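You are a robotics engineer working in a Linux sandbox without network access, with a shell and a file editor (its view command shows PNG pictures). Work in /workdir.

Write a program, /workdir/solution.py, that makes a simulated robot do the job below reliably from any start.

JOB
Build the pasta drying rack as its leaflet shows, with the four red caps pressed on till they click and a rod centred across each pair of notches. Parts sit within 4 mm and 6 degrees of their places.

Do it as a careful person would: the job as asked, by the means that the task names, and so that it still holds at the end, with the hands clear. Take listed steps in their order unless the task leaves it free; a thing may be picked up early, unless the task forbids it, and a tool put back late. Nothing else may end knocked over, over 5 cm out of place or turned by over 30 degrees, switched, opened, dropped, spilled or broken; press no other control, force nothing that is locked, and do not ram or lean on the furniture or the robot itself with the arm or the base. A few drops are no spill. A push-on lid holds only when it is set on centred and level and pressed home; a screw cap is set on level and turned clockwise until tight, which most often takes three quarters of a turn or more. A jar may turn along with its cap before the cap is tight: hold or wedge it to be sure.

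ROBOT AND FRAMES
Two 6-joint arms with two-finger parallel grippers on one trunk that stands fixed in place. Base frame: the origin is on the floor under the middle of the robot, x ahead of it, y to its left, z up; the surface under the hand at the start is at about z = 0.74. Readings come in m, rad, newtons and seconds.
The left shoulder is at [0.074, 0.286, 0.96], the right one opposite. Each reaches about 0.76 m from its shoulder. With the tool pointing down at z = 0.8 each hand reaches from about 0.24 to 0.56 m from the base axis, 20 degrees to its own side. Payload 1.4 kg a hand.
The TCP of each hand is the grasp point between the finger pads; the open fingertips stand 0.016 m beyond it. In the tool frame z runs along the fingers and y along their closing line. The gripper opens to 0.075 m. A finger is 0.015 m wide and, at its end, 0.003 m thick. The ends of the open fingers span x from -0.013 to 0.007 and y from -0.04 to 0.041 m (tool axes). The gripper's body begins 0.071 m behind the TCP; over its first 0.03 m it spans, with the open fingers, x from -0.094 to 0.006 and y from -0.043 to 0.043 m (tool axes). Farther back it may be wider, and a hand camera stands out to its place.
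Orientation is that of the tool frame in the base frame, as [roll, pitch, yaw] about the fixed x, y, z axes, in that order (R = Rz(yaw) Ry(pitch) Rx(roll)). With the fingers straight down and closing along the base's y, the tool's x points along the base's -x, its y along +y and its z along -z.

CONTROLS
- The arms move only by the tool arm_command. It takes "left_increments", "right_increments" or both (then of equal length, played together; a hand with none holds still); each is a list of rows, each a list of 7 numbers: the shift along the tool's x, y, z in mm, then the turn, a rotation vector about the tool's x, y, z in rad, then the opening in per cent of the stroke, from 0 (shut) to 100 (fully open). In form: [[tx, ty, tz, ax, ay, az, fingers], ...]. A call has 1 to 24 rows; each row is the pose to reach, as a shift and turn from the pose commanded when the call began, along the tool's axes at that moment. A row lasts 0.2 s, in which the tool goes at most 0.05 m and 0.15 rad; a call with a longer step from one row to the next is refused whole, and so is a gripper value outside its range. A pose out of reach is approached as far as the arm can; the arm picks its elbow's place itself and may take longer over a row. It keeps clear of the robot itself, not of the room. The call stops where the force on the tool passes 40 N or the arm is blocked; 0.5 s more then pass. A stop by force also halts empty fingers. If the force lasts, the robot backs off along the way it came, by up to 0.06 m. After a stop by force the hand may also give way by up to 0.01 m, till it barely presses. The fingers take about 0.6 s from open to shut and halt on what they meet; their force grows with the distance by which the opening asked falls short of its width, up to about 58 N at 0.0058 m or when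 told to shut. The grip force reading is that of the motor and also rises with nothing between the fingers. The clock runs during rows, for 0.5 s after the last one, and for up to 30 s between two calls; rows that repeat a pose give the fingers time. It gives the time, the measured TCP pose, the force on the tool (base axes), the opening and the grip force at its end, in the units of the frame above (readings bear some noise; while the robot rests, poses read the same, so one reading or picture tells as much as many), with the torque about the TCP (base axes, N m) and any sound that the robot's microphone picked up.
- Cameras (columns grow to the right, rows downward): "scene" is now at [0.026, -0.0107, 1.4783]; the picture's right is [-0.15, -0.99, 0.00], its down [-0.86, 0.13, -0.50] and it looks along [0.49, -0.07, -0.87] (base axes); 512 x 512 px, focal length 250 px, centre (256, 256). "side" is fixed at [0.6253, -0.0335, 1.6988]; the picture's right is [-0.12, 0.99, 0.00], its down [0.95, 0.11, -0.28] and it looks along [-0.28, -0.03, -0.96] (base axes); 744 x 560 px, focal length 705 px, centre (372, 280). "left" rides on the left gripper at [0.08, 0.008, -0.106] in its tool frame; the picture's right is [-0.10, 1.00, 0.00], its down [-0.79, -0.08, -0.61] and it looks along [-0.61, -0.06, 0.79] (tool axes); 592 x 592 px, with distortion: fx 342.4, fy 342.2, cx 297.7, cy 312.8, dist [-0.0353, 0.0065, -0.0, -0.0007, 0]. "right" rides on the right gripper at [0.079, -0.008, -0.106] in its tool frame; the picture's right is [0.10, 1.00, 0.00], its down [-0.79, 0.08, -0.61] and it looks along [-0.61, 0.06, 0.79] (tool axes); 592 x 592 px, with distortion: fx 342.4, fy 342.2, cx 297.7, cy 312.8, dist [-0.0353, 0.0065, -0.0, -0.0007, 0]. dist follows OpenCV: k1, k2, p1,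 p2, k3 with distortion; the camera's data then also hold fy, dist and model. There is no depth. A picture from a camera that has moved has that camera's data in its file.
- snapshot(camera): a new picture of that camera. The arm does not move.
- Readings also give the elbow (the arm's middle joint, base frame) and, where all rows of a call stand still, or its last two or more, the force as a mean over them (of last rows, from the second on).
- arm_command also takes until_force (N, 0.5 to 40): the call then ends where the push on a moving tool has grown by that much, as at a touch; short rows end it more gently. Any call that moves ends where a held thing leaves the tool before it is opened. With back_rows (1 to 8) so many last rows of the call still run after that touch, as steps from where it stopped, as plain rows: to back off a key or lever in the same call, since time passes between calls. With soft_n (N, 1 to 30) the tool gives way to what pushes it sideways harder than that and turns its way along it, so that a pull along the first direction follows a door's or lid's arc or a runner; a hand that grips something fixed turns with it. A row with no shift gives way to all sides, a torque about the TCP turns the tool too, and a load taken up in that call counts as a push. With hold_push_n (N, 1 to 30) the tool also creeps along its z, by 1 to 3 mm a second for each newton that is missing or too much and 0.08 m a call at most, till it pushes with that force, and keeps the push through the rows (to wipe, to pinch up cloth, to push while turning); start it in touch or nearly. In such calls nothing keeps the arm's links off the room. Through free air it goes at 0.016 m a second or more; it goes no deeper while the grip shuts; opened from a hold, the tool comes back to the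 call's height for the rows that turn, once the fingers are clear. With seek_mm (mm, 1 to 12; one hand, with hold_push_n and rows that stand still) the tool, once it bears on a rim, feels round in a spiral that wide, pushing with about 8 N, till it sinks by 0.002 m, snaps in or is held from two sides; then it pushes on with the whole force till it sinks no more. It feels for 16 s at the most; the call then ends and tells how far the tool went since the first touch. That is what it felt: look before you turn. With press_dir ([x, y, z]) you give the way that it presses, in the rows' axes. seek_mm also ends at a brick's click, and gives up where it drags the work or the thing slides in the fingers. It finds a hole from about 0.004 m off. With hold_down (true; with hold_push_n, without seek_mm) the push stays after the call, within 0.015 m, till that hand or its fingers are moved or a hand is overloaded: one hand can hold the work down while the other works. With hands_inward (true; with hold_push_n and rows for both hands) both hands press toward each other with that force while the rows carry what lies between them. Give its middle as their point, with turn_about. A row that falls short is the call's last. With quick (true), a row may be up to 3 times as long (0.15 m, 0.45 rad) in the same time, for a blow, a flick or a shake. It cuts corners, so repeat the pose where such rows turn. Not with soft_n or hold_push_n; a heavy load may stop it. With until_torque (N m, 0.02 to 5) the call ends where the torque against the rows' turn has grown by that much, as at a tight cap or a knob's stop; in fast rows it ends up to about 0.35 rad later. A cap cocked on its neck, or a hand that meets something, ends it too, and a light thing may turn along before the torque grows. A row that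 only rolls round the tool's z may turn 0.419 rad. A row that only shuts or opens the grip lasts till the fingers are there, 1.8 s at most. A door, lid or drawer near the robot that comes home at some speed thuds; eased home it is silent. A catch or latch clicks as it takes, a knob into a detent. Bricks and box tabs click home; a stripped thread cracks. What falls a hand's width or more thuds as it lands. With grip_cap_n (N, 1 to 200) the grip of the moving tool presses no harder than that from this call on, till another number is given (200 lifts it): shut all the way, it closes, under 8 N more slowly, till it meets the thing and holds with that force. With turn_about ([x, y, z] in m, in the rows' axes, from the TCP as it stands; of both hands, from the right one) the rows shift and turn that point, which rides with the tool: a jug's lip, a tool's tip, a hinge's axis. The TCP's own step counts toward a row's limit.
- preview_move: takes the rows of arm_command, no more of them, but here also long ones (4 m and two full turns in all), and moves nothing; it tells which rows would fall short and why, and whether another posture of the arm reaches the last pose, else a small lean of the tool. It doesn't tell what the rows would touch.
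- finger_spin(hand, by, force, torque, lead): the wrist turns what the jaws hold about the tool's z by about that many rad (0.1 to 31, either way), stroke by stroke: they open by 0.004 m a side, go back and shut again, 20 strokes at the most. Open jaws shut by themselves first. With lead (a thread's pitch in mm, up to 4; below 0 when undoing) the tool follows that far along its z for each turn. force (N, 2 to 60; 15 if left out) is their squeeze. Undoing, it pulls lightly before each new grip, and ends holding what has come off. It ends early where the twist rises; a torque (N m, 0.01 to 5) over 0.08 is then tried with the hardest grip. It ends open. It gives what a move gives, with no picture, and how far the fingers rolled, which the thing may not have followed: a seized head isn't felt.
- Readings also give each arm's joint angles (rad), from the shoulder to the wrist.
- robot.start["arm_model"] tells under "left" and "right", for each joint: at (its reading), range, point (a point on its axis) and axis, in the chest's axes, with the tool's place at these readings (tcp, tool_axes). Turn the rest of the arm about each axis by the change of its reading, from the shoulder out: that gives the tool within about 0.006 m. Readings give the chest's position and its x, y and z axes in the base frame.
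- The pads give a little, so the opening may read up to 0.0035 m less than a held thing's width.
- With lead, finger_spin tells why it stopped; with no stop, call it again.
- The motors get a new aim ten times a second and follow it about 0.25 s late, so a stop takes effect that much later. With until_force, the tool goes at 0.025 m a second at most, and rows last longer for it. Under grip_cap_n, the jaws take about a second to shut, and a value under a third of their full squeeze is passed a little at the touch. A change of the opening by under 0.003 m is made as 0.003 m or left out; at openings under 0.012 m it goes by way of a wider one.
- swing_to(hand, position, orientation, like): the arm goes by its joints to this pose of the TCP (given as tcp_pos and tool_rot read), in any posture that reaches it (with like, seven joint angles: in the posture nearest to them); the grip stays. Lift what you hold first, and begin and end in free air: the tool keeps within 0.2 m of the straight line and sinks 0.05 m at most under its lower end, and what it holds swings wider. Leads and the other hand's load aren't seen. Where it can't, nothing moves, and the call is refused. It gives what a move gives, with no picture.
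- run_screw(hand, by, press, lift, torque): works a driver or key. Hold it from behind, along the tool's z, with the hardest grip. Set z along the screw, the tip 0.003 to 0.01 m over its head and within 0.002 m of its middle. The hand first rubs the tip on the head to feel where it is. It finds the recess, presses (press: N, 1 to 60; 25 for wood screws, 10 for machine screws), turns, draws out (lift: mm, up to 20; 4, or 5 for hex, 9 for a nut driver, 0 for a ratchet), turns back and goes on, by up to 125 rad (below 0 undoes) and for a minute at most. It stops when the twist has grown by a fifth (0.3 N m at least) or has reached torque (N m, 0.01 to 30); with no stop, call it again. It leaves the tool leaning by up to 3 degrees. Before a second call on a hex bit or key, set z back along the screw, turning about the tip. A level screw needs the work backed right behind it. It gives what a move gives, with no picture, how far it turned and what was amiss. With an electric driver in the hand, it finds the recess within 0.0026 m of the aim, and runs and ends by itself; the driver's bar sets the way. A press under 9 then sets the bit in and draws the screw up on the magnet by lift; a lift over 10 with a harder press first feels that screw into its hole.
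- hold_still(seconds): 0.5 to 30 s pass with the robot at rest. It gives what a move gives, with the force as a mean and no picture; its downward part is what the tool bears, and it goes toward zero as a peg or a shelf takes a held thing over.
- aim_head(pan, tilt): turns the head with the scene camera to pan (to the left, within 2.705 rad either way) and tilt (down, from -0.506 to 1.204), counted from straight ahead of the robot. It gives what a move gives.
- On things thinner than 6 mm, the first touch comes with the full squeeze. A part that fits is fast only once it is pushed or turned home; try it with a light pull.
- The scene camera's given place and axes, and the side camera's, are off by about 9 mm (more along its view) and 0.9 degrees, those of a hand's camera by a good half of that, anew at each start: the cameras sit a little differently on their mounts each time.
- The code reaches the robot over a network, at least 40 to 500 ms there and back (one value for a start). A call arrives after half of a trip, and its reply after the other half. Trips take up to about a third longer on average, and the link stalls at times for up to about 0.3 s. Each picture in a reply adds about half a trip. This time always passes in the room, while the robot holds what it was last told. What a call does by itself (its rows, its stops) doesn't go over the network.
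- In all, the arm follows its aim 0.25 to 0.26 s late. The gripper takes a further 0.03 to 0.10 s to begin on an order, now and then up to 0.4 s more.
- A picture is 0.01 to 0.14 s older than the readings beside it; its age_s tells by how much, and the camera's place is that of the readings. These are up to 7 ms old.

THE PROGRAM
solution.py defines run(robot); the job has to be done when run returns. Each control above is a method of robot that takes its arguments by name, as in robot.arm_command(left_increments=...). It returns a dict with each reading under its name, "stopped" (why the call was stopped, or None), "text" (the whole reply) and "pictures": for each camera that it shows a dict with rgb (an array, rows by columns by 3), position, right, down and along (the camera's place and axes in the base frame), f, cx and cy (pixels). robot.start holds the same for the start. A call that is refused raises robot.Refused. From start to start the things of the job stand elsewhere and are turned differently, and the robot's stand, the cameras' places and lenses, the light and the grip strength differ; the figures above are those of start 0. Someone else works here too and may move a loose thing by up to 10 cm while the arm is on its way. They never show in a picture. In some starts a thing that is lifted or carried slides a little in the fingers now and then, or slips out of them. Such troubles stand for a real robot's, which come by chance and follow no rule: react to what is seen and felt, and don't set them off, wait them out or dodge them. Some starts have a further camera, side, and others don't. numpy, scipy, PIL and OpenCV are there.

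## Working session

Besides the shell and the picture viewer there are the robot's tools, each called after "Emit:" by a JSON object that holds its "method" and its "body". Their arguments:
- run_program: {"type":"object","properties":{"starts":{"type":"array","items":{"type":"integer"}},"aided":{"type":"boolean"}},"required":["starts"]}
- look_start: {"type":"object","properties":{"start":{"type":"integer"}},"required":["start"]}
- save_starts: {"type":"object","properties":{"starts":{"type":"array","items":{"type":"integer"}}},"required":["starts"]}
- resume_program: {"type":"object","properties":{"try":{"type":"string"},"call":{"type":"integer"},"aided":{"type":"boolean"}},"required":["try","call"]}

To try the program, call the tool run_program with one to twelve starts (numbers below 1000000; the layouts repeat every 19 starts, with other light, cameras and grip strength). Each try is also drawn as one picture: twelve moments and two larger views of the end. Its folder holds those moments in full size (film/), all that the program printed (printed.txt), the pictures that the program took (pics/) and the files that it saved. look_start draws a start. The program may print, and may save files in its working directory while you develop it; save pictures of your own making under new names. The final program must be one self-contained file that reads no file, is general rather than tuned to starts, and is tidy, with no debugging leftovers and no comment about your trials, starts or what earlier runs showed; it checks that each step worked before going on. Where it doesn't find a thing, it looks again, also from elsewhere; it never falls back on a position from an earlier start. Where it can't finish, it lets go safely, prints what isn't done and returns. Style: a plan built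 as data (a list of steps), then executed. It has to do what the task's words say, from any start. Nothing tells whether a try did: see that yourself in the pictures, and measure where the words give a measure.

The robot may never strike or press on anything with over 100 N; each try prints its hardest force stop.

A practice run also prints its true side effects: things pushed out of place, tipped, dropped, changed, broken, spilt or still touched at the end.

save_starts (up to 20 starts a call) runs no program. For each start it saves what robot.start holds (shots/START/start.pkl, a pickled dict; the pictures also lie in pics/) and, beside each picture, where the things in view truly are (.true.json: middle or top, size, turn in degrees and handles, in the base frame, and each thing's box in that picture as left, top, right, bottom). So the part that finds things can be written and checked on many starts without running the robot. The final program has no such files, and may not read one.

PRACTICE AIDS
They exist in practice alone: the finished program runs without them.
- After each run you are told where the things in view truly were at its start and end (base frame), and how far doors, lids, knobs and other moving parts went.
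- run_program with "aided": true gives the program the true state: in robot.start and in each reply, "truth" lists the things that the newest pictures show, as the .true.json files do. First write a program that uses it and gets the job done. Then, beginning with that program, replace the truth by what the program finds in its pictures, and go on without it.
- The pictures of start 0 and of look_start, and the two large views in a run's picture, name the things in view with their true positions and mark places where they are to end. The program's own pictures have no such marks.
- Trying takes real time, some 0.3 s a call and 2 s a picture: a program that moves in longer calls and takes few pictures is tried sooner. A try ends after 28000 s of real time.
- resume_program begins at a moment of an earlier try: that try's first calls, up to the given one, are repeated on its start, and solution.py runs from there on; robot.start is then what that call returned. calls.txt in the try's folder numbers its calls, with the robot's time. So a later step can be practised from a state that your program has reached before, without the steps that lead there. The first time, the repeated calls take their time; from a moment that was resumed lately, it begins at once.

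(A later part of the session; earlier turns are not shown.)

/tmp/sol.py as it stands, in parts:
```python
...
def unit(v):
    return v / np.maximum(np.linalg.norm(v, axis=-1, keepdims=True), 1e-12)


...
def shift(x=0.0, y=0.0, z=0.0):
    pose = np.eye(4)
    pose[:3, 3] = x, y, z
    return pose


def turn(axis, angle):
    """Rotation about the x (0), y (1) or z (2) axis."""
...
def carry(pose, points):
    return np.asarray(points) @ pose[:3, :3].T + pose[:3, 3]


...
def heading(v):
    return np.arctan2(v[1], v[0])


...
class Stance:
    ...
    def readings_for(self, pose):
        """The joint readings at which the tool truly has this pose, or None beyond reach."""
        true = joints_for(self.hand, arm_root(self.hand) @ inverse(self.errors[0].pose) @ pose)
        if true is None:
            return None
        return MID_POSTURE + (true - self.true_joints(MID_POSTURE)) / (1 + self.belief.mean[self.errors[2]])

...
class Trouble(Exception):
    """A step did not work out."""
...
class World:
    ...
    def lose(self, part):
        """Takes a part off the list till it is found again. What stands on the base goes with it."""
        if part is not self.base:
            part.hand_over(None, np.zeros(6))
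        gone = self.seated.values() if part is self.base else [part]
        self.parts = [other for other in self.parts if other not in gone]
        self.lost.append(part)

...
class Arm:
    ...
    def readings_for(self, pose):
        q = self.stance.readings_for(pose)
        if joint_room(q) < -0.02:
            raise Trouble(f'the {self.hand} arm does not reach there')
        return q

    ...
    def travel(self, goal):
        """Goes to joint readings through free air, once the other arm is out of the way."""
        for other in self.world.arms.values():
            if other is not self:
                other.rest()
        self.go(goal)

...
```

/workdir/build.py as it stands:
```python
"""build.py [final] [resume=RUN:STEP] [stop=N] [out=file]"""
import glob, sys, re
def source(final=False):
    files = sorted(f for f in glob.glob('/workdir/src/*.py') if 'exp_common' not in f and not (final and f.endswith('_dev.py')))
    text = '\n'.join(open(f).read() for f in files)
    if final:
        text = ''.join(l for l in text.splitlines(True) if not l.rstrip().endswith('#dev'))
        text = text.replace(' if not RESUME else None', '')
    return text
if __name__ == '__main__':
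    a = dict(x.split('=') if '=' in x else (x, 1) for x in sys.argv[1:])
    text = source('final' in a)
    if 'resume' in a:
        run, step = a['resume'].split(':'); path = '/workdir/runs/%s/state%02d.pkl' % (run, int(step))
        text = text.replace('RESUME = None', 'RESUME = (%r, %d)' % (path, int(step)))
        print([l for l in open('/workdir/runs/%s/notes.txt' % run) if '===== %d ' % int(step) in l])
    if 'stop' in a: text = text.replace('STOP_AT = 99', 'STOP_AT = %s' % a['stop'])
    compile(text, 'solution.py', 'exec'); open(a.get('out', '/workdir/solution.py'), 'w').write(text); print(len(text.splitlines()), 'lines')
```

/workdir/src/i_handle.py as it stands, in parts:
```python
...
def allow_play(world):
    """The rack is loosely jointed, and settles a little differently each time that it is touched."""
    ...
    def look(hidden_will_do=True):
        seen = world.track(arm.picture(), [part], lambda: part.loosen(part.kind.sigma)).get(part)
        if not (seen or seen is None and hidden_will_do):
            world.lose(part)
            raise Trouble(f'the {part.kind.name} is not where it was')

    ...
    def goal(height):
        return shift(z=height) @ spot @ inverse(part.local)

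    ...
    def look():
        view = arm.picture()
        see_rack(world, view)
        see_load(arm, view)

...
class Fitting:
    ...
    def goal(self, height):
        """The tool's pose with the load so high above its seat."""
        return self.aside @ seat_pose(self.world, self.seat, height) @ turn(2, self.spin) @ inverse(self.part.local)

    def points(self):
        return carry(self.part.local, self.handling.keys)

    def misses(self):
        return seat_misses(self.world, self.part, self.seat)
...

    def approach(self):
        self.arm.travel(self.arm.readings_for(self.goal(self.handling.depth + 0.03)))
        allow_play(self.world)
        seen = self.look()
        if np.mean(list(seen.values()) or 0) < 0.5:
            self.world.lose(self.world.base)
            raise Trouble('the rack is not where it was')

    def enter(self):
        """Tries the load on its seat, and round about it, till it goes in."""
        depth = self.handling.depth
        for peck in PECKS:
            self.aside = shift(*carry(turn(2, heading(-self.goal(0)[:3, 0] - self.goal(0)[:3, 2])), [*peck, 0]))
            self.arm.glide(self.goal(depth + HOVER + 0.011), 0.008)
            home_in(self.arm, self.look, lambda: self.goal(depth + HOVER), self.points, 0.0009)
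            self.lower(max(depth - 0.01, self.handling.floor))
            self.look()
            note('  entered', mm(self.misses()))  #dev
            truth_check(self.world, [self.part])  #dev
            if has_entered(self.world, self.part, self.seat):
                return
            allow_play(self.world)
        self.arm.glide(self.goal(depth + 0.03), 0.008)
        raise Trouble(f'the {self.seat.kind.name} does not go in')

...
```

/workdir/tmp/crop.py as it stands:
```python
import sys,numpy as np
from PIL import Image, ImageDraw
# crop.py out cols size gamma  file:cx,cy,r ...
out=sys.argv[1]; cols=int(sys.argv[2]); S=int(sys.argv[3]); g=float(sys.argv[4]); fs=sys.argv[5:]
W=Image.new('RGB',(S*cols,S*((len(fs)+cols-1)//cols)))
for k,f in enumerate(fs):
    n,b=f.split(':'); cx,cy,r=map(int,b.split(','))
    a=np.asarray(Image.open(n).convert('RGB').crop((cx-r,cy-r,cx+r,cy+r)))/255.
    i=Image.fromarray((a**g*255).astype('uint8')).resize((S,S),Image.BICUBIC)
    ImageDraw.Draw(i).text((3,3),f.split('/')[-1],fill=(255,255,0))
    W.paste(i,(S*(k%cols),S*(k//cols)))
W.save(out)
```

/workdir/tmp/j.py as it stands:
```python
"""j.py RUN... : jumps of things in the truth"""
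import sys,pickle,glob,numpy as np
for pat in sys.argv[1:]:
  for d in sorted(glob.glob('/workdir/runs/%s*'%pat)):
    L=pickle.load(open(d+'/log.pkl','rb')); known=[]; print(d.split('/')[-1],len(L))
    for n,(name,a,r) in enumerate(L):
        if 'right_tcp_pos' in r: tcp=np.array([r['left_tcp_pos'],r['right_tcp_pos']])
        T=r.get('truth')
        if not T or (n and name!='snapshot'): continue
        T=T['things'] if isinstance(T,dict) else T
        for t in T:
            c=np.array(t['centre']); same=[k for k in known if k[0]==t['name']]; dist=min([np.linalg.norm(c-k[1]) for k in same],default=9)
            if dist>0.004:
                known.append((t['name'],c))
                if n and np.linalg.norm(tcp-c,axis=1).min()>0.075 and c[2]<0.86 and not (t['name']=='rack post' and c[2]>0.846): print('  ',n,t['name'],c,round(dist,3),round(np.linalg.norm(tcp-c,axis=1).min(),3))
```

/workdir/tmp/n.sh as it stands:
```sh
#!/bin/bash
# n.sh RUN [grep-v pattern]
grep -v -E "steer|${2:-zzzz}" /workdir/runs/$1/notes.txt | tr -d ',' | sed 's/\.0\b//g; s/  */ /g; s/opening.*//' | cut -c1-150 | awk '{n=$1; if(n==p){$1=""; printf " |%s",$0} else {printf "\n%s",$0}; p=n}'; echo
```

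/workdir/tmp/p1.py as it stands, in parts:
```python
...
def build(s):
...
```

Emit:
{"method": "run_program", "body": {"starts": [3], "aided": true}}

```text
start 3: the program ran to its end; ended at 328 s after 157 calls; force stops 0; side effects: dr post0 is still touched; picture: runs/024_start3/film.png
truly, at the start (base frame, m): rack base middle [0.474, -0.029, 0.754], turned -101.0 degrees; rack post middle [0.402, -0.215, 0.848], turned -92.0 degrees; rack post middle [0.453, -0.217, 0.848], turned -92.0 degrees; rack post middle [0.505, -0.219, 0.848], turned -92.0 degrees; rack post middle [0.557, -0.221, 0.848], turned -92.0 degrees; notched rail middle [0.337, -0.03, 0.751], turned -91.0 degrees; notched rail middle [0.272, -0.068, 0.751], turned -86.0 degrees; drying rod middle [0.485, 0.284, 0.758], turned -89.0 degrees; drying rod middle [0.485, 0.257, 0.758], turned -89.0 degrees; drying rod middle [0.485, 0.23, 0.758], turned -89.0 degrees; drying rod middle [0.485, 0.203, 0.758], turned -89.0 degrees; drying rod middle [0.486, 0.176, 0.758], turned -89.0 degrees; drying rod middle [0.486, 0.149, 0.758], turned -89.0 degrees; post cap middle [0.323, -0.218, 0.75], turned -2.0 degrees; post cap middle [0.405, -0.304, 0.75], turned 142.0 degrees; post cap middle [0.603, -0.131, 0.75], turned 162.0 degrees
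truly, at the end (base frame, m): rack base middle [0.474, -0.029, 0.754], turned -101.0 degrees; rack post middle [0.546, 0.066, 0.901], turned -62.0 degrees; rack post middle [0.453, -0.217, 0.848], turned -92.0 degrees; rack post middle [0.505, -0.219, 0.848], turned -92.0 degrees; rack post middle [0.557, -0.221, 0.848], turned -92.0 degrees; notched rail middle [0.337, -0.03, 0.751], turned -91.0 degrees; notched rail middle [0.272, -0.068, 0.751], turned -86.0 degrees; drying rod middle [0.485, 0.284, 0.758], turned -89.0 degrees; drying rod middle [0.485, 0.257, 0.758], turned -89.0 degrees; drying rod middle [0.485, 0.23, 0.758], turned -89.0 degrees; drying rod middle [0.485, 0.203, 0.758], turned -89.0 degrees; drying rod middle [0.486, 0.176, 0.758], turned -89.0 degrees; drying rod middle [0.486, 0.149, 0.758], turned -89.0 degrees; post cap middle [0.323, -0.218, 0.75], turned -2.0 degrees; post cap middle [0.405, -0.304, 0.75], turned 142.0 degrees; post cap middle [0.603, -0.131, 0.75], turned 162.0 degrees
fit the far left post: the rack is not where it was
fit the far left post: the rack is not where it was
fit the far left post: the rack is not where it was
fit the far left post: the rack is not where it was
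fit the far left post: the rack is not where it was
Not done: fit the far left post; fit the far right post; fit the near left post; fit the near right post; fit the far rail; fit the near rail; fit the far left cap; fit the far right cap; fit the near left cap; fit the near right cap; fit the rod 1; fit the rod 2; fit the rod 3; fit the rod 4; fit the rod 5; fit the rod 6; check the rack; take the hands away
```

```bash
cd /workdir; bash tmp/n.sh 024_start3 | head -70; ls runs/024_start3/pics | wc -l
```

```text
[2] ===== 0 find the parts clock 1.9 cpu 0.368
[36] sightings ['r' 'r' 'r' 'r' 'r' 'l' 'l' 'l' 'l' 'l' 'l'] | rail ([344.2 -37.6] 0.91) ([278.9 -73.7] 0.86) | rod ([498 137.6] 0.81) ([498.4 164.7] 0.81) ([498.9 191.8] 0.79) ([500.4 273.5] 0.82) ([499.7 219] 0.77) ([500.1 246.2] 0.76) | post ([404.8 -225.5] 0.73) ([456.9 -228.6] 0.72) ([561.1 -235] 0.7) ([509 -231.8] 0.71) | cap ([396.3 336.9] 0.71) ([326.1 -226] 1) ([406.9 -314.8] 1) ([610.3 -56.9] 1) | cap ([326 -225.9] 1) ([406.8 -314.8] 1) ([610.1 -56.9] 1) ([396.3 336.9] 0.71) | cap ([326.1 -225.9] 1) ([406.9 -314.8] 1) ([610.2 -56.9] 1) ([609.4 -145.6] 0.99) | truth rail[-0.8 0.8 0.2] rail[-0.5 1.2 0.3] rod[0.3 0.9 -0.4] rod[-0 1 0] rod[0.9 1.1 0.2] rod[0.6 1.7 -0.2] rod[1.1 1.3 -0.1] rod[0.9 1.5 -0.2] | ===== 1 bring the caps within reach clock 53.3 cpu 23.6 | layover right -0.79 [610.2 -56.9 740.7] tilt 32 spin 0.35 [287.8 82.9 740.1]
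[44] miss [[-1.6 -0.1 6]]
[46] miss [[1.1 0.9 0.8]]
[49] at grasp [1.1 0.5 1]
[50] shut 20.3 [1.1 0.4 1]
[52] load True [-0.2 0.3 -0 5.8 -11.1 -4.1] 
[56] rack o | load True [0.1 0 -0.1 -0.5 -3.8 -0.8]
[58] rack o | load True [0 -0 -0 -1.4 -2 0.2] | miss [[-1 -1.4 7.6] [-1 -1.4 7.6]]
[60] rack . | load True [0.1 -0.1 -0.1 -3.4 -3.5 1] | miss [[-1.1 -1.4 0.4] [-1 -1.4 0.4]]
[64] truth cap[-60.1 122 -0.4] | ===== 2 bring the rails within reach clock 122.4 cpu 61.88 | ===== 3 fit the far left post clock 122.4 cpu 62.86 | choice right -1.10 [405 -225.6 767.2] tilt 44 spin 0.17
[70] miss [[0.1 -0.4 4.1]]
[72] miss [[-0.2 -0.5 -1.8]]
[75] at grasp [-0.8 -0.7 -1.3]
[76] shut 16.8 [-0.9 -0.8 -2.5]
[78] load True [-0.4 -0.4 0.2 -3.5 2.6 1.4] 
[82] rack . | load True [-0.2 0 0.3 1.2 2.7 0.1] | TROUBLE fit the far left post the rack is not where it was
[95] guess [482.2 -41 768.2 1.4 -1.3 -212.7] [481.5 -40.8 768.3 1.3 -2.1 -212.2] 0.978 | guess [476 -38 768 0 0 -209.4] [481.4 -40.9 768.1 0.5 -1 -212.4] 0.978 | truth base[0 -0 0]
[101] rack . | load True [1.1 -0 1.8 3.4 -1.6 -1] | TROUBLE fit the far left post the rack is not where it was
[114] guess [481.5 -40.8 768.3 1.3 -2.1 -212.2] [481.1 -41.4 768.2 1.2 -1.7 -213.6] 0.9864 | guess [476 -40 768 0 0 -209.4] [480.9 -41.6 768.1 0.3 -0.1 -213.9] 0.9847 | truth base[0 -0 0]
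[120] rack . | load True [1.1 0 2.2 0.9 -45.1 1] | TROUBLE fit the far left post the rack is not where it was
[133] guess [481.1 -41.4 768.2 1.2 -1.7 -213.6] [482 -40.2 768.4 1.3 -1.3 -211.1] 0.9834 | guess [476 -38 768 0 0 -209.4] [481.8 -40.3 767.9 0.2 0.1 -211.5] 0.9834 | truth base[-0 0 0]
[139] rack . | load True [-0 0 0 1 0.7 0.9] | TROUBLE fit the far left post the rack is not where it was
[152] guess [482 -40.2 768.4 1.3 -1.3 -211.1] [481 -41.2 768.3 2.3 -0.9 -213] 0.9784 | guess [476 -36 768 0 0 -209.4] [480.8 -41.4 767.8 0.4 0.6 -213.7] 0.9784 | truth base[0 -0 0]
[157] rack . | load True [0 0 -0 1.1 -0.2 1.3] | TROUBLE fit the far left post the rack is not where it was | ===== 21 end clock 327.4 cpu 75.95
110
```

```bash
cd /workdir; cat tmp/pic.py; cat tmp/ov.py; python3 tmp/pic.py 024_start3 2 592 1 82 101
```

```text
"""pic.py RUN cols size gamma  n:cx,cy,r ...  (n = my call count)"""
import sys,subprocess; sys.path.insert(0,'/workdir'); import replay
r=replay.Replay(sys.argv[1]); a=[]
for x in sys.argv[5:]:
    n,b=(x.split(':')+['296,296,296'])[:2]; k=int(n)-r.first; k=max(j for j in r.file if j<=k); a.append(r.file[k]+':'+b)
subprocess.run(['python3','/workdir/tmp/crop.py','/workdir/tmp/m.png',*sys.argv[2:5],*a])
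"""ov.py RUN from stop cols scale n[:cx,cy,r]... overlays after the last tracking of each picture (own code unless NEW=1)"""
import sys,os; sys.path.insert(0,'/workdir'); import replay,cv2,numpy as np
run=sys.argv[1]; replay.setup(None if os.environ.get('NEW') else '/workdir/runs/%s/solution.py'%run); G=replay.G
cols,sc=int(sys.argv[4]),int(sys.argv[5]); want={int(a.split(':')[0]):tuple(map(int,(a.split(':')+['296,296,296'])[1].split(','))) for a in sys.argv[6:]}; out={}
if not os.environ.get('V'): G['note']=lambda *a:None
tr=G['World'].track
def f(self,view,*a,**k):
    n=G['Recorder'].current.count
    if n>max(want): raise G['Halt']()
    r=tr(self,view,*a,**k)
    if n in want:
        x,y,R=want[n]; im=replay.overlay(self,view,scale=sc); im=np.pad(im,((400*sc,)*2,(400*sc,)*2,(0,0)))
        out[n]=im[(400+y-R)*sc:(400+y+R)*sc,(400+x-R)*sc:(400+x+R)*sc].copy(); cv2.putText(out[n],str(n),(5,20),0,0.7,(0,255,255),2)
    return r
G['World'].track=f
replay.play(run,int(sys.argv[2]),int(sys.argv[3]))
a=[out[n] for n in want if n in out]; S=max(i.shape[0] for i in a); a=[cv2.resize(i,(S,S)) for i in a]; a+=[0*a[0]]*(-len(a)%cols)
cv2.imwrite('/workdir/tmp/m.png',np.vstack([np.hstack(a[k:k+cols]) for k in range(0,len(a),cols)]))
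```

View /workdir/tmp/m.png

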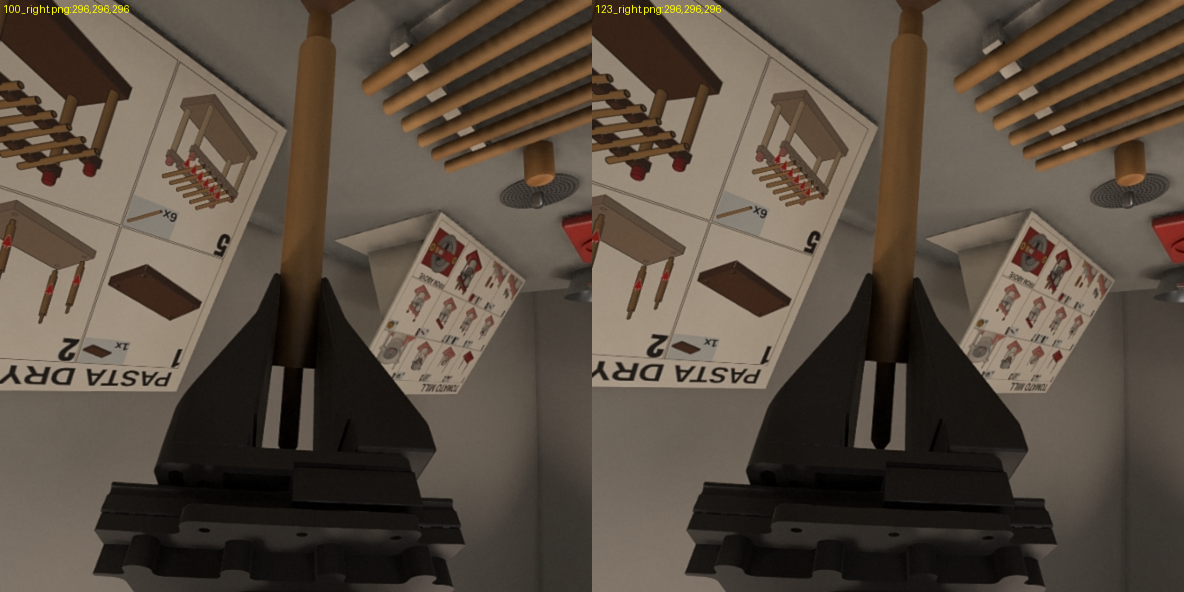

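```bash
cd /workdir; for s in 1 2 3 4 5 6; do echo $s; grep -E "choice" runs/022_start$s/notes.txt | head -4; done; bash tmp/n.sh 022_start3 | sed -n 8,30p
```

```text
1
[36]  choice right -0.99 [388.1, -266.0, 767.1] tilt 40 spin 0.17
[71]  choice right -0.45 [439.6, -274.0, 767.3] tilt 20 spin 0.00
[124]  choice right -0.55 [491.0, -282.0, 767.3] tilt 24 spin 0.17
[160]  choice right -0.48 [542.7, -290.1, 767.2] tilt 24 spin 0.00
2
[67]  choice right -0.78 [426.6, -269.3, 767.3] tilt 32 spin 0.17
[151]  choice right -0.36 [478.5, -265.0, 767.4] tilt 16 spin 0.17
[215]  choice right -0.50 [530.5, -260.7, 767.3] tilt 24 spin 0.00
[263]  choice right -0.67 [582.9, -256.8, 767.4] tilt 32 spin 0.17
3
[66]  choice right -1.10 [404.2, -225.7, 767.1] tilt 44 spin 0.17
[108]  choice right -0.37 [456.3, -228.9, 767.2] tilt 16 spin 0.00
[170]  choice right -0.69 [508.4, -232.4, 767.2] tilt 32 spin 0.17
[203]  choice right -0.55 [560.4, -235.2, 767.1] tilt 28 spin 0.17
4
[70]  choice right -0.80 [388.7, -291.7, 767.2] tilt 36 spin 0.00
[109]  choice right -0.34 [441.0, -289.4, 767.2] tilt 16 spin 0.00
[159]  choice right -0.43 [493.1, -287.0, 767.3] tilt 20 spin 0.00
[207]  choice right -0.48 [545.4, -284.7, 767.5] tilt 24 spin 0.00
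5
[70]  choice left -1.13 [389.2, -201.2, 767.3] tilt 44 spin 5.24
[119]  choice right -0.47 [441.3, -203.4, 767.3] tilt 24 spin 0.17
[160]  choice right -0.68 [493.4, -205.5, 767.3] tilt 32 spin 0.17
[212]  choice right -0.54 [545.5, -207.5, 767.4] tilt 24 spin 0.17
6
[100]  choice right -0.71 [380.5, -271.4, 767.5] tilt 32 spin 0.17
[154]  choice right -0.33 [432.6, -271.3, 767.7] tilt 16 spin 0.00
[189]  choice right -0.39 [484.8, -271.3, 767.5] tilt 20 spin 0.17
[220]  choice right -0.45 [536.9, -271.2, 767.5] tilt 20 spin 0.17
[50] shut 20.3 [1.3 1.4 0.1]
[52] load True [-3.4 1.5 5.9 -2.7 59.4 7.1] 
[56] rack o | load True [3.4 -0.4 -5 0.4 -78.5 -0]
[58] rack . | load True [-0 -0 -0.2 -0.9 -3 -2.8] | miss [[-0.8 -3.1 8.4] [-0.8 -3.1 8.4]]
[60] rack . | load True [0 0 -0.1 0.9 -0.9 -2.9] | miss [[1.4 2.3 6.3] [1.2 2.2 6.3]]
[62] rack . | load True [0 -0 -0 -2.1 -4.2 -1.6] | miss [[0.3 0.3 0.9] [0.2 0.2 0.9]]
[63] laid [[0.7 3.3 -0.4] [0.6 3.3 -0.4]]
[66] truth cap[-58.9 123.1 -0.4] | ===== 2 bring the rails within reach clock 124.7 cpu 71.59 | ===== 3 fit the far left post clock 124.7 cpu 72.67 | choice right -1.10 [404.2 -225.7 767.1] tilt 44 spin 0.17
[72] miss [[-0.7 0.5 5.6]]
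[74] miss [[1.1 0.8 2]]
[76] at grasp [0.6 0.3 0.6]
[77] at grasp [0.6 -0.9 0.7]
[78] shut 16.8 [1.1 -0.7 0.2]
[80] load True [-1.1 -0.7 0.4 -3.3 2 4.4] 
[84] rack . | load True [-0.2 0 0.2 1.3 3 -0.1]
[86] rack . | load True [-0.1 0 0.1 3 1.2 2.5] | miss [[-3 -3.6 8.5] [-2.5 -3.3 8.5]]
[88] rack . | load True [-0 0 0 2.8 0.3 2.5] | miss [[-0.9 -0.4 4.4] [-0.8 -0.2 4.4]]
[90] rack o | load True [-0 0 0 2.8 0.4 2.7] | miss [[-0 -2.1 -3.5] [-0 -1.9 -3.5]]
[92] rack o | load True [-0 0 0.1 2.3 0.3 2.2] | miss [[-4 -2.9 -2.8] [-3.6 -2.5 -2.8]]
[94] rack . | load True [-0.1 0 0.1 2.4 0.3 2.3] | miss [[-0.5 1.4 10.8] [-0.5 1.4 10.8]]
[96] rack . | load True [-0 0 0 2.3 0 2.2] | miss [[-1.8 -1.4 2] [-1.7 -0.9 2]]
[98] rack . | load True [-0 0 0 2 -0.2 1.9] | miss [[-0.3 0.1 -0.4] [-0.4 0.3 -0.4]]
[100] rack o | load True [-0 -0 0 -0.4 -0.1 -0.6] | entered [[-0.6 -0.3 8.8] [-0.8 0 8.8]] | truth post[-0.1 0.5 -0.2]
```

```bash
cd /workdir; python3 - <<'E'
p='src/i_handle.py'; s=open(p).read()
old=s[s.index("    def approach(self):"):s.index("    def enter(self):")]
new='''    def approach(self):
        """Brings the load over its seat, and makes sure of the rack: from farther back, if it is out of sight."""
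        arm = self.arm
        allow_play(self.world)
        for back in (0.0, 0.07):
            arm.travel(arm.readings_for(shift(*-back * self.ahead()) @ self.goal(self.handling.depth + 0.03)))
            seen = list(self.look().values())
            if seen:
                break
        if not seen or np.mean(seen) < 0.5:
            self.world.lose(self.world.base)
            raise Trouble('the rack is not where it was')
        if back:
            arm.travel(arm.readings_for(self.goal(self.handling.depth + 0.03)))

'''
s=s.replace(old,new)
s=s.replace('''            self.aside = shift(*carry(turn(2, heading(-self.goal(0)[:3, 0] - self.goal(0)[:3, 2])), [*peck, 0]))
''','''            self.aside = shift(*carry(turn(2, heading(self.ahead())), [*peck, 0]))
''')
s=s.replace('''    def points(self):
        return carry(self.part.local, self.handling.keys)

    def misses''','''    def ahead(self):
        """The level direction in which the camera looks."""
        return unit(self.goal(0)[:3, :3] @ [-1, 0, 1] * [1, 1, 0])

    def points(self):
        return carry(self.part.local, self.handling.keys)

    def misses''')
open(p,'w').write(s)
E
python3 - <<'E'
import sys; sys.path.insert(0,'/workdir')
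import build, numpy as np
G={}; exec(build.source(),G)
for t in (-0.5,0,0.5,0.9):
    p=G['hand_pose']((0,0,0),0,t); print(t, p[:3,:3]@[-1,0,1], p[:3,:3]@[-1,0,-1])
E
python3 build.py
```

```text
-0.5 [ 0.3982  0.     -1.357 ] [1.357  0.     0.3982]
0 [ 1.  0. -1.] [1. 0. 1.]
0.5 [ 1.357   0.     -0.3982] [0.3982 0.     1.357 ]
0.9 [1.4049 0.     0.1617] [-0.1617  0.      1.4049]
2045 lines
```

Emit:
{"method": "run_program", "body": {"starts": [3], "aided": true}}

```text
start 3: the program ran to its end; ended at 668 s after 508 calls; force stops 0; side effects: ml knob was pushed out of place; ml disc was pushed out of place; ml spring was pushed out of place; ml cap was pushed out of place; ml spindle was pushed out of place; dr knob0 is still touched; picture: runs/025_start3/film.png
truly, at the start (base frame, m): rack base middle [0.474, -0.029, 0.754], turned -101.0 degrees; rack post middle [0.402, -0.215, 0.848], turned -92.0 degrees; rack post middle [0.453, -0.217, 0.848], turned -92.0 degrees; rack post middle [0.505, -0.219, 0.848], turned -92.0 degrees; rack post middle [0.557, -0.221, 0.848], turned -92.0 degrees; notched rail middle [0.337, -0.03, 0.751], turned -91.0 degrees; notched rail middle [0.272, -0.068, 0.751], turned -86.0 degrees; drying rod middle [0.485, 0.284, 0.758], turned -89.0 degrees; drying rod middle [0.485, 0.257, 0.758], turned -89.0 degrees; drying rod middle [0.485, 0.23, 0.758], turned -89.0 degrees; drying rod middle [0.485, 0.203, 0.758], turned -89.0 degrees; drying rod middle [0.486, 0.176, 0.758], turned -89.0 degrees; drying rod middle [0.486, 0.149, 0.758], turned -89.0 degrees; post cap middle [0.323, -0.218, 0.75], turned -2.0 degrees; post cap middle [0.405, -0.304, 0.75], turned 142.0 degrees; post cap middle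 [0.603, -0.131, 0.75], turned 162.0 degrees
truly, at the end (base frame, m): rack base middle [0.441, 0.203, 0.754], turned -81.0 degrees; rack post middle [0.484, 0.322, 0.87], turned -25.0 degrees; rack post middle [0.501, 0.24, 0.777], turned -47.0 degrees; rack post middle [0.373, 0.304, 0.849], turned -26.0 degrees; rack post middle [0.406, 0.086, 0.849], turned -70.0 degrees; notched rail middle [0.579, 0.256, 0.94], turned -37.0 degrees; notched rail middle [0.39, 0.195, 0.929], turned -81.0 degrees; drying rod middle [0.43, 0.479, 0.758], turned -83.0 degrees; drying rod middle [0.433, 0.451, 0.758], turned 52.0 degrees; drying rod middle [0.44, 0.425, 0.759], turned -83.0 degrees; drying rod middle [0.438, 0.398, 0.758], turned -84.0 degrees; drying rod middle [0.409, 0.384, 0.763], turned 97.0 degrees; drying rod middle [0.442, 0.344, 0.758], turned -84.0 degrees; post cap middle [0.492, 0.32, 0.971], turned 84.0 degrees; post cap middle [0.405, -0.304, 0.75], turned 142.0 degrees; post cap middle [0.603, -0.131, 0.75], turned 162.0 degrees
fit the far left cap: the left arm was stopped: stopped in row 3 (left hand): the arm was blocked; the commanded pose is now the measured one
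fit the far left cap: the left arm was stopped: stopped in row 2 (left hand): the arm was blocked; the commanded pose is now the measured one
fit the far left cap: the rack is not where it was
fit the far left cap: the rack is not where it was
fit the far left cap: the left arm does not settle
Not done: fit the far left cap; fit the far right cap; fit the near left cap; fit the near right cap; fit the rod 1; fit the rod 2; fit the rod 3; fit the rod 4; fit the rod 5; fit the rod 6; check the rack; take the hands away
```

```bash
cd /workdir; bash tmp/n.sh 025_start3 | awk -F'[][]' '$2>330' | head -90; python3 tmp/j.py 025 | head -40
```

```text
[338] miss [[0.6 -0.5 9]]
[340] miss [[0.5 -0.4 4.9]]
[342] miss [[0.4 0.4 -1.6]]
[345] at grasp [-0.1 -0.1 1.5]
[346] shut 20.3 [-0.4 -0.1 1.1]
[348] load True [0.1 -0.8 0 1.6 -33.8 6.4] 
[352] rack oo...o. | load True [-0 -0.1 0.1 -0.3 -6.6 1.8]
[354] rack oo...o. | load True [-0 -0 0 -0.9 -1.2 0.9] | miss [[0.6 0.2 6.9] [0.6 0.2 6.9]]
[356] rack oo...o. | load True [0 -0 0 0.3 -1.4 0.5] | miss [[1 0.3 3.2] [1 0.4 3.2]]
[358] rack oo...o. | load True [0 -0 -0 -0.6 -1.1 -0.6] | miss [[0.1 0.7 -5.6] [0.2 0.7 -5.6]]
[360] rack oo...o. | load True [-0 -0 0.1 2.1 -0.8 1.3] | miss [[-0.7 0.1 5.9] [-0.7 0.1 5.9]]
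[362] rack oo...o. | load True [-0 -0 0 0.3 0.3 1.8] | miss [[-0.5 0.6 -0.1] [-0.4 0.6 -0.1]]
[364] rack oo...o. | load True [-0 0 -0 0.4 6.4 0.2] | entered [[0.4 0.2 2.5] [0.5 0.2 2.5]] | truth cap[0.4 -0.2 0.1]
[365] pressed 5 [-0.6 0.6 1.4] [4.5 -2.6 6.6] []
[366] pressed 8 [0.6 1.8 0.6] [4.9 -1.5 8.8] []
[367] pressed 11 [-0.5 2.5 -0.8] [-0.2 -0.4 10.8] []
[368] pressed 14 [-2.1 3.5 -1.6] [-1.3 1 11.5] []
[369] pressed 17 [-2.2 3.4 -2.9] [-0.1 -0.7 14.1] ['heard: snap']
[370] ['stops so far: 1' 'stopped in row 3 (left hand): the arm was blocked; the commanded pose is now the measured one'] clock: 499.3
[371] TROUBLE fit the far left cap the left arm was stopped: stopped in row 3 (left hand): the arm was blocked; the commanded pose is now the measured
[373] rack oo...X. | load True [-0 -0 0 0 0.9 1.8]
[375] rack oo...X. | load True [-0 -0 0 1.2 0.5 2.3] | miss [[-2.5 1.2 6.7] [-2.3 1.1 6.7]]
[377] rack oo...X. | load True [-0 -0 0.1 -0.1 -0.1 0.5] | miss [[-0.5 0.3 4.9] [-0.5 0.3 4.9]]
[379] rack oo...X. | load True [-0 -0 0 -0.2 0.1 0.3] | miss [[-0.4 0.1 4.7] [-0.5 0.2 4.7]]
[381] rack oo...X. | load True [-0 -0 0 -0 1.4 0.7] | miss [[1.3 -0.6 4.4] [1.1 -0.5 4.4]]
[383] rack oo...X. | load True [-0 -0 0 -0.1 1 0.6] | miss [[1.8 -0.7 4.6] [1.6 -0.7 4.6]]
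[385] rack oo...X. | load True [-0 -0 0 -0.4 1 0.4] | miss [[2.4 -1.2 4.5] [2.3 -1.2 4.5]]
[387] rack oo...X. | load True [-0 -0 0 0.1 1 0.3] | miss [[2.2 -1 4.4] [2.1 -1 4.4]]
[389] rack oo...X. | load True [-0 -0 0 -0.3 0.8 0] | miss [[4.2 -1.9 4.1] [4 -1.8 4.1]]
[391] rack oo...X. | load True [-0 -0 0 0.2 1.1 0.2] | miss [[3.9 -1.8 4.3] [3.7 -1.7 4.3]]
[393] rack oo...X. | load True [-0 -0 0 -0.4 0.7 -0.2] | miss [[3.5 -1.7 4.3] [3.3 -1.6 4.3]]
[395] rack oo...X. | load True [-0 -0 0 -1 0.5 -0.9] | miss [[3.2 -1.5 4] [3 -1.4 4]]
[397] rack oo...X. | load True [-0 -0 0 -0.3 0.7 -0.3] | miss [[3.1 -1.6 4.1] [2.9 -1.5 4.1]]
[399] rack oo...X. | load True [-0 -0 0 -0 0.6 -0] | miss [[2.5 -1.3 4] [2.4 -1.2 4]]
[401] rack oo...X. | load True [-0 -0 0 -0.1 0.3 0.2] | miss [[2 -1.1 4.1] [1.9 -1 4.1]]
[403] rack oo...X. | load True [-0 -0 0 -0 -0.2 0.2] | miss [[2 -0.9 3.9] [1.9 -0.8 3.9]]
[405] rack .o...X. | load True [-1 0.2 -0.4 1.7 190.1 -0.2] | entered [[11.6 -5.6 17.6] [12.5 -5.9 17.6]] | truth cap[-4.2 0 -0.9]
[407] rack .o...X. | load True [0.2 -0 -0.4 -1.7 2.3 -0.6] | miss [[1 -0.5 6.5] [1.2 -0.4 6.5]]
[409] rack .o...X. | load True [0 -0 -0.1 -1.5 3 0.2] | miss [[0.6 -0.5 6.6] [0.6 -0.4 6.6]]
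[411] rack .o...X. | load True [0.1 0 -0.2 -0.7 4.8 -0.1] | miss [[1.9 -1.1 6.1] [1.8 -1 6.1]]
[413] rack .o...X. | load True [0.1 0 -0.1 -0.6 4.1 -0.5] | miss [[3.5 -1.5 5.9] [3.3 -1.5 5.9]]
[415] rack .o...X. | load True [0 0 -0.1 -0.4 3.1 -0.6] | miss [[3.3 -1.5 6.2] [3.1 -1.5 6.2]]
[417] rack .o...X. | load True [0.1 0 -0.1 -0.5 2.8 -1] | miss [[3.2 -1.4 6.2] [3.1 -1.3 6.2]]
[419] rack .o...X. | load True [0 0 -0.1 -1 2 -1.1] | miss [[3.2 -1.3 5.8] [3 -1.2 5.8]]
[421] rack .o...X. | load True [0 0 -0.1 -1.1 1.5 -0.7] | miss [[2.8 -1.1 6.2] [2.6 -1 6.2]]
[423] rack .o...X. | load True [0 0 -0.1 -1.2 1.5 -1.2] | miss [[2.5 -1 5.8] [2.3 -1 5.8]]
[425] rack .o...X. | load True [0 0 -0.1 -0.6 1.5 -1] | miss [[2.4 -1.1 6] [2.3 -1 6]]
[427] rack .o...X. | load True [0 0 -0.1 -1 1.4 -1.1] | miss [[2.2 -1.1 6] [2 -1 6]]
[429] rack .o...X. | load True [0 0 -0.1 -0.4 1 -0.4] | miss [[2.5 -1.2 5.1] [2.4 -1.2 5.1]]
[431] rack .o...X. | load True [0 0 -0.1 -0.2 1.1 -0.5] | miss [[2.8 -1.3 4.9] [2.7 -1.3 4.9]]
[433] rack .o...X. | load True [0 0 -0.1 0.2 0.9 0] | miss [[2.9 -1.6 4.4] [2.7 -1.5 4.5]]
[435] rack .o...X. | load True [0 0 -0.1 -0.8 0.7 -0.9] | miss [[2.4 -1.2 4.4] [2.2 -1.1 4.4]]
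[437] rack .o...X. | load True [0.1 0 -0.1 -0.6 1.1 -0.9] | miss [[2.5 -1.4 4.7] [2.3 -1.4 4.7]]
[438] ['stops so far: 2' 'stopped in row 2 (left hand): the arm was blocked; the commanded pose is now the measured one'] clock: 568.5
[439] TROUBLE fit the far left cap the left arm was stopped: stopped in row 2 (left hand): the arm was blocked; the commanded pose is now the measured
[441] rack .X...X. | load True [0 -0 -0 1.7 -0.9 1.7] | TROUBLE fit the far left cap the rack is not where it was
[452] guess [476.5 -39.5 768.4 0.9 -0.7 -202.4] [474.4 -30.1 768.6 1.2 -0.9 -219.5] 0.05195 | guess [448 182 768 0 0 139.6] [453.4 192 768.1 -1.8 1.3 127.1] 0.9381 | guess [722 424 768 0 0 0] [722.1 450.8 768.1 0.1 -0.6 71.7] 0.375 | truth base[0 0 0]
[455] rack .X...X. | load True [0.4 -0 -1.2 -3.2 -241.9 3.4] | TROUBLE fit the far left cap the rack is not where it was
[464] guess [453.4 192 768.1 -1.8 1.3 127.1] [453.6 191.5 767.9 -2.8 0.9 126.1] 0.9442 | guess [448 186 768 0 0 139.6] [453.9 191.8 768.1 -0.3 -0.2 126.6] 0.948 | truth base[0 0 0]
[467] rack .o...X. | load True [1.4 0 -1.4 -2.8 -22 -0.9]
[469] rack oo...X. | load True [0.2 -0 -0 -1.1 -1.8 1.1] | miss [[-2 -0.6 6.5] [-2 -0.6 6.5]]
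[471] rack .o...X. | load True [-0 -0 0.2 -1 0.8 1.3] | miss [[0.8 -0.5 6.5] [0.6 -0.5 6.5]]
[473] rack .o...X. | load True [-0.5 -0.2 1.3 -2.1 35.5 4.7] | miss [[5.3 -0.4 5.8] [5.3 -0.4 5.8]]
[475] rack .o...X. | load True [-0.1 -0 0 -0.3 4.1 2.9] | miss [[2.3 -0.3 7.3] [2.1 -0.3 7.3]]
[477] rack .o...X. | load True [-0 -0 0 -0 0.8 2.2] | miss [[1.5 -0.1 6.8] [1.3 -0.2 6.8]]
[479] rack .o...X. | load True [-0 -0 0 0.6 2.5 3] | miss [[2.5 -0.2 6.7] [2.3 -0.2 6.7]]
[481] rack .o...X. | load True [-0 -0 -0 1 1.4 2.4] | miss [[2.3 -0.2 6.8] [2.2 -0.2 6.8]]
[483] rack .o...X. | load True [0 -0 -0 1.5 1.2 2.5] | miss [[3.3 -0.2 6.6] [3.1 -0.2 6.6]]
[485] rack .o...X. | load True [-0 -0 0 0.9 1.4 1.9] | miss [[4.5 0.1 6.6] [4.3 0.1 6.6]]
[487] rack .o...X. | load True [-0 -0 -0 0.7 2 1.3] | miss [[4 -0.1 6.4] [3.9 -0.1 6.4]]
[489] rack .o...X. | load True [0 -0 0 1.6 -1 1.8] | miss [[4.1 0 6.5] [3.9 0 6.5]]
[491] rack .o...X. | load True [-0 -0 0 1 0.5 1.5] | miss [[3.9 0 6.3] [3.6 0 6.3]]
[493] rack .o...X. | load True [-0 -0 0 0.4 0.3 0.8] | miss [[4.1 0 6.8] [3.8 0 6.8]]
[495] rack .o...X. | load True [-0 -0 0 0.7 0.4 1.2] | miss [[4.4 0.1 5.7] [4.2 0 5.7]]
[497] rack .o...X. | load True [-0.1 0.1 -0.4 2 61 -1.4] | miss [[2.8 -0.1 6.3] [3.2 0 6.3]]
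[499] rack .o...X. | load True [-0.2 -0 0.3 -0.1 17.2 2.4] | miss [[4.1 0 7.9] [3.8 0 7.9]]
[501] rack .o...X. | load True [-0.2 0 0.3 -0.7 0.6 -1.1] | miss [[6 0.1 7.1] [5.7 0.1 7.1]]
[503] rack .o...X. | load True [-0.1 0 0.1 -1.8 50.8 1.1] | miss [[6.8 -0 7.6] [7.1 0.1 7.6]]
[505] rack .o...X. | load True [0.1 0 -0.2 -0.9 17.8 -0.5] | miss [[3.6 -0.4 9] [3.5 -0.4 9]]
[507] rack .o...X. | load True [-0 -0 -0 -0.5 6.6 0.3] | miss [[2.4 -0.4 9.1] [2.2 -0.4 9.1]]
[508] TROUBLE fit the far left cap the left arm does not settle | ===== 21 end clock 668.2 cpu 145.9
025_start3 509
   446 rack base [0.441 0.203 0.754] 0.234 0.42
   446 drying rod [0.43  0.479 0.758] 0.203 0.345
   446 drying rod [0.433 0.451 0.758] 0.028 0.344
   446 drying rod [0.44  0.425 0.759] 0.027 0.347
   446 drying rod [0.438 0.398 0.758] 0.027 0.348
   446 drying rod [0.441 0.372 0.758] 0.026 0.354
   446 drying rod [0.442 0.344 0.758] 0.028 0.36
   455 rack post [0.485 0.256 0.777] 0.114 0.206
   458 rack post [0.501 0.24  0.777] 0.023 0.398
   458 drying rod [0.409 0.384 0.763] 0.033 0.332
```

View /workdir/runs/025_start3/film.png

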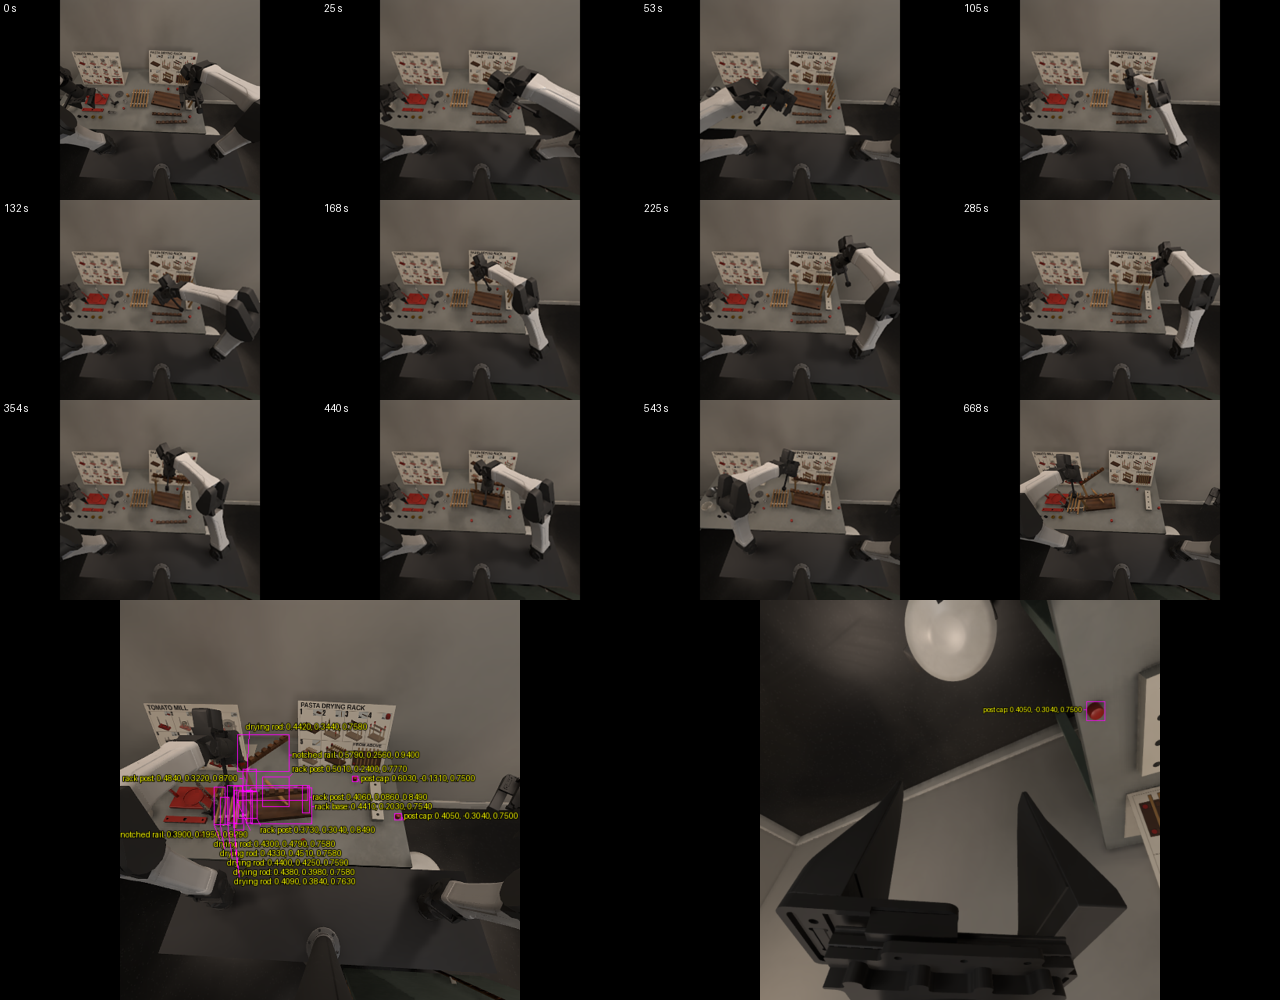

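```bash
cd /workdir; cat replay.py | head -80; grep -l "blocked" runs/*/notes.txt; for r in runs/022_start*; do echo $r; grep -E "snap" $r/notes.txt | cut -c1-120; done
```

```text
"""replay.py RUN [from step] [stop step] : runs the present source on the replies recorded in a run.  env OV=n1,n2 saves overlays"""
import sys, os, glob, json, pickle, cv2
sys.path.insert(0, '/workdir'); import build
G = {'__name__': 'sol'}
def setup(own=None):
    open('/tmp/sol.py', 'w').write(open(own).read() if own else build.source()); exec(compile(open('/tmp/sol.py').read(), '/tmp/sol.py', 'exec'), G)
class Replay:
    class Refused(Exception): pass
    def __init__(self, run):
        self.dir = '/workdir/runs/' + run; self.log = pickle.load(open(self.dir + '/log.pkl', 'rb'))
        self.files = sorted(glob.glob(self.dir + '/pics/*.png'), key=lambda f: int(os.path.basename(f).split('_')[0])); self.first = int(open(self.dir + '/notes.txt').readline().split(']')[0][1:]) if 'RESUME = None' not in open(self.dir + '/solution.py').read() else 0
        snaps = [k for k, l in enumerate(self.log) if k and l[2]['pics']]; files = self.files[len(self.files) - len(snaps):]; self.file = dict(zip(snaps, files))
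        self.start = self.reply(0)
    def reply(self, k):
        r = dict(self.log[k][2]); r['pictures'] = {c: dict(p) for c, p in r['pics'].items()}
        if k in self.file:
            for p in r['pictures'].values(): p['rgb'] = cv2.imread(self.file[k])[:, :, ::-1].copy()
        return r
    def __getattr__(self, name):
        def call(**a):
            k = G['Recorder'].current.count + 1 - self.first
            if k >= len(self.log) or self.log[k][0] != name: print('DIVERGED at', k + self.first, name); raise G['Halt']()
            return self.reply(k)
        return call
def overlay(W, view, parts=None, scale=2):
    np = G['np']; inverse, carry = G['inverse'], G['carry']
    im = cv2.resize((255 * (view.rgb[..., ::-1] / 255) ** 0.6).astype('uint8'), None, fx=scale, fy=scale, interpolation=cv2.INTER_CUBIC)
    for p in parts or W.parts:
        rel = inverse(view.pose) @ p.pose; o = view.outline(p.shape, rel, W.surroundings(view, [p]))
        if not len(o.points): continue
        px = view.pixels(carry(rel, o.points)); off, st = view.edges(px, o.normals); c = view.parts_colours(px + o.normals * off[:, None], o)
        for a, e, s, k in zip(px, off, st, c):
            col = (0, 255, 0) if abs(e) < 0.8 and s > 2.5 and k > 0.2 else (255, 255, 0) if abs(e) < 0.8 and s > 2.5 else (255, 0, 255)
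            cv2.circle(im, tuple(((a + 0.5) * scale * 16 - 8).astype(int)), int(14 * scale ** 0.3), col, -1, cv2.LINE_AA, 4)
    return im
def play(run, first=0, stop=99):
    if first: G['RESUME'] = ('/workdir/runs/%s/state%02d.pkl' % (run, first), first)
    else: G['RESUME'] = None
    G['STOP_AT'] = stop; G['run'](Replay(run))
def hook(wanted):
    track = G['World'].track
    def tracked(self, view, part, *a, **k):
        r = track(self, view, part, *a, **k); n = G['Recorder'].current.count
        if n in wanted: cv2.imwrite('/workdir/tmp/ov%d.png' % n, overlay(self, view, scale=int(os.environ.get('SC', 2))))
        return r
    G['World'].track = tracked
if __name__ == '__main__':
    setup('/workdir/runs/%s/solution.py' % sys.argv[1] if os.environ.get('OWN') else None)
    if os.environ.get('OV'): hook([int(x) for x in os.environ['OV'].split(',')])
    play(sys.argv[1], *map(int, sys.argv[2:]))
runs/017_start0/notes.txt
runs/025_start3/notes.txt
runs/022_start1
runs/022_start2
[444]   pressed 17 [-2.3, 2.5, -3.9] [1.4, -0.2, 14.9] ['heard: snap']
[480]   pressed 20 [-2.7, 0.2, -3.4] [1.0, 0.1, 17.4] ['heard: snap']
[520]   pressed 17 [-2.7, -1.5, -3.3] [0.8, 1.4, 16.0] ['heard: snap']
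[563]   pressed 14 [0.9, -0.1, -2.2] [0.1, 0.4, 16.9] ['heard: snap']
runs/022_start3
runs/022_start4
[378]   pressed 17 [-3.4, 3.0, -3.2] [-2.0, 0.2, 13.3] ['heard: snap']
[420]   pressed 17 [-3.0, -1.1, -2.7] [-0.1, 0.2, 14.6] ['heard: snap']
[457]   pressed 14 [-0.8, -0.5, -3.9] [-1.7, -1.4, 14.6] ['heard: snap']
[498]   pressed 14 [-0.3, -0.7, -2.6] [-1.3, 0.4, 14.2] ['heard: snap']
runs/022_start5
[370]   pressed 17 [-5.4, 1.4, -4.0] [-1.2, -0.1, 14.0] ['heard: snap']
[407]   pressed 17 [-4.4, -1.5, -1.4] [-1.6, -1.0, 14.3] ['heard: snap']
[465]   pressed 14 [-1.0, -1.2, -2.6] [-1.1, 0.4, 15.1] ['heard: snap']
[501]   pressed 17 [-2.4, -1.7, 0.1] [0.9, -0.3, 15.9] ['heard: snap']
runs/022_start6
[468]   pressed 20 [-4.9, -1.0, -3.8] [-1.6, -0.5, 18.3] ['heard: snap']
[505]   pressed 17 [-2.8, -1.6, -3.0] [-0.8, -0.6, 14.6] ['heard: snap']
[540]   pressed 11 [-0.3, -0.3, -0.9] [-0.8, 1.2, 14.5] ['heard: snap']
```

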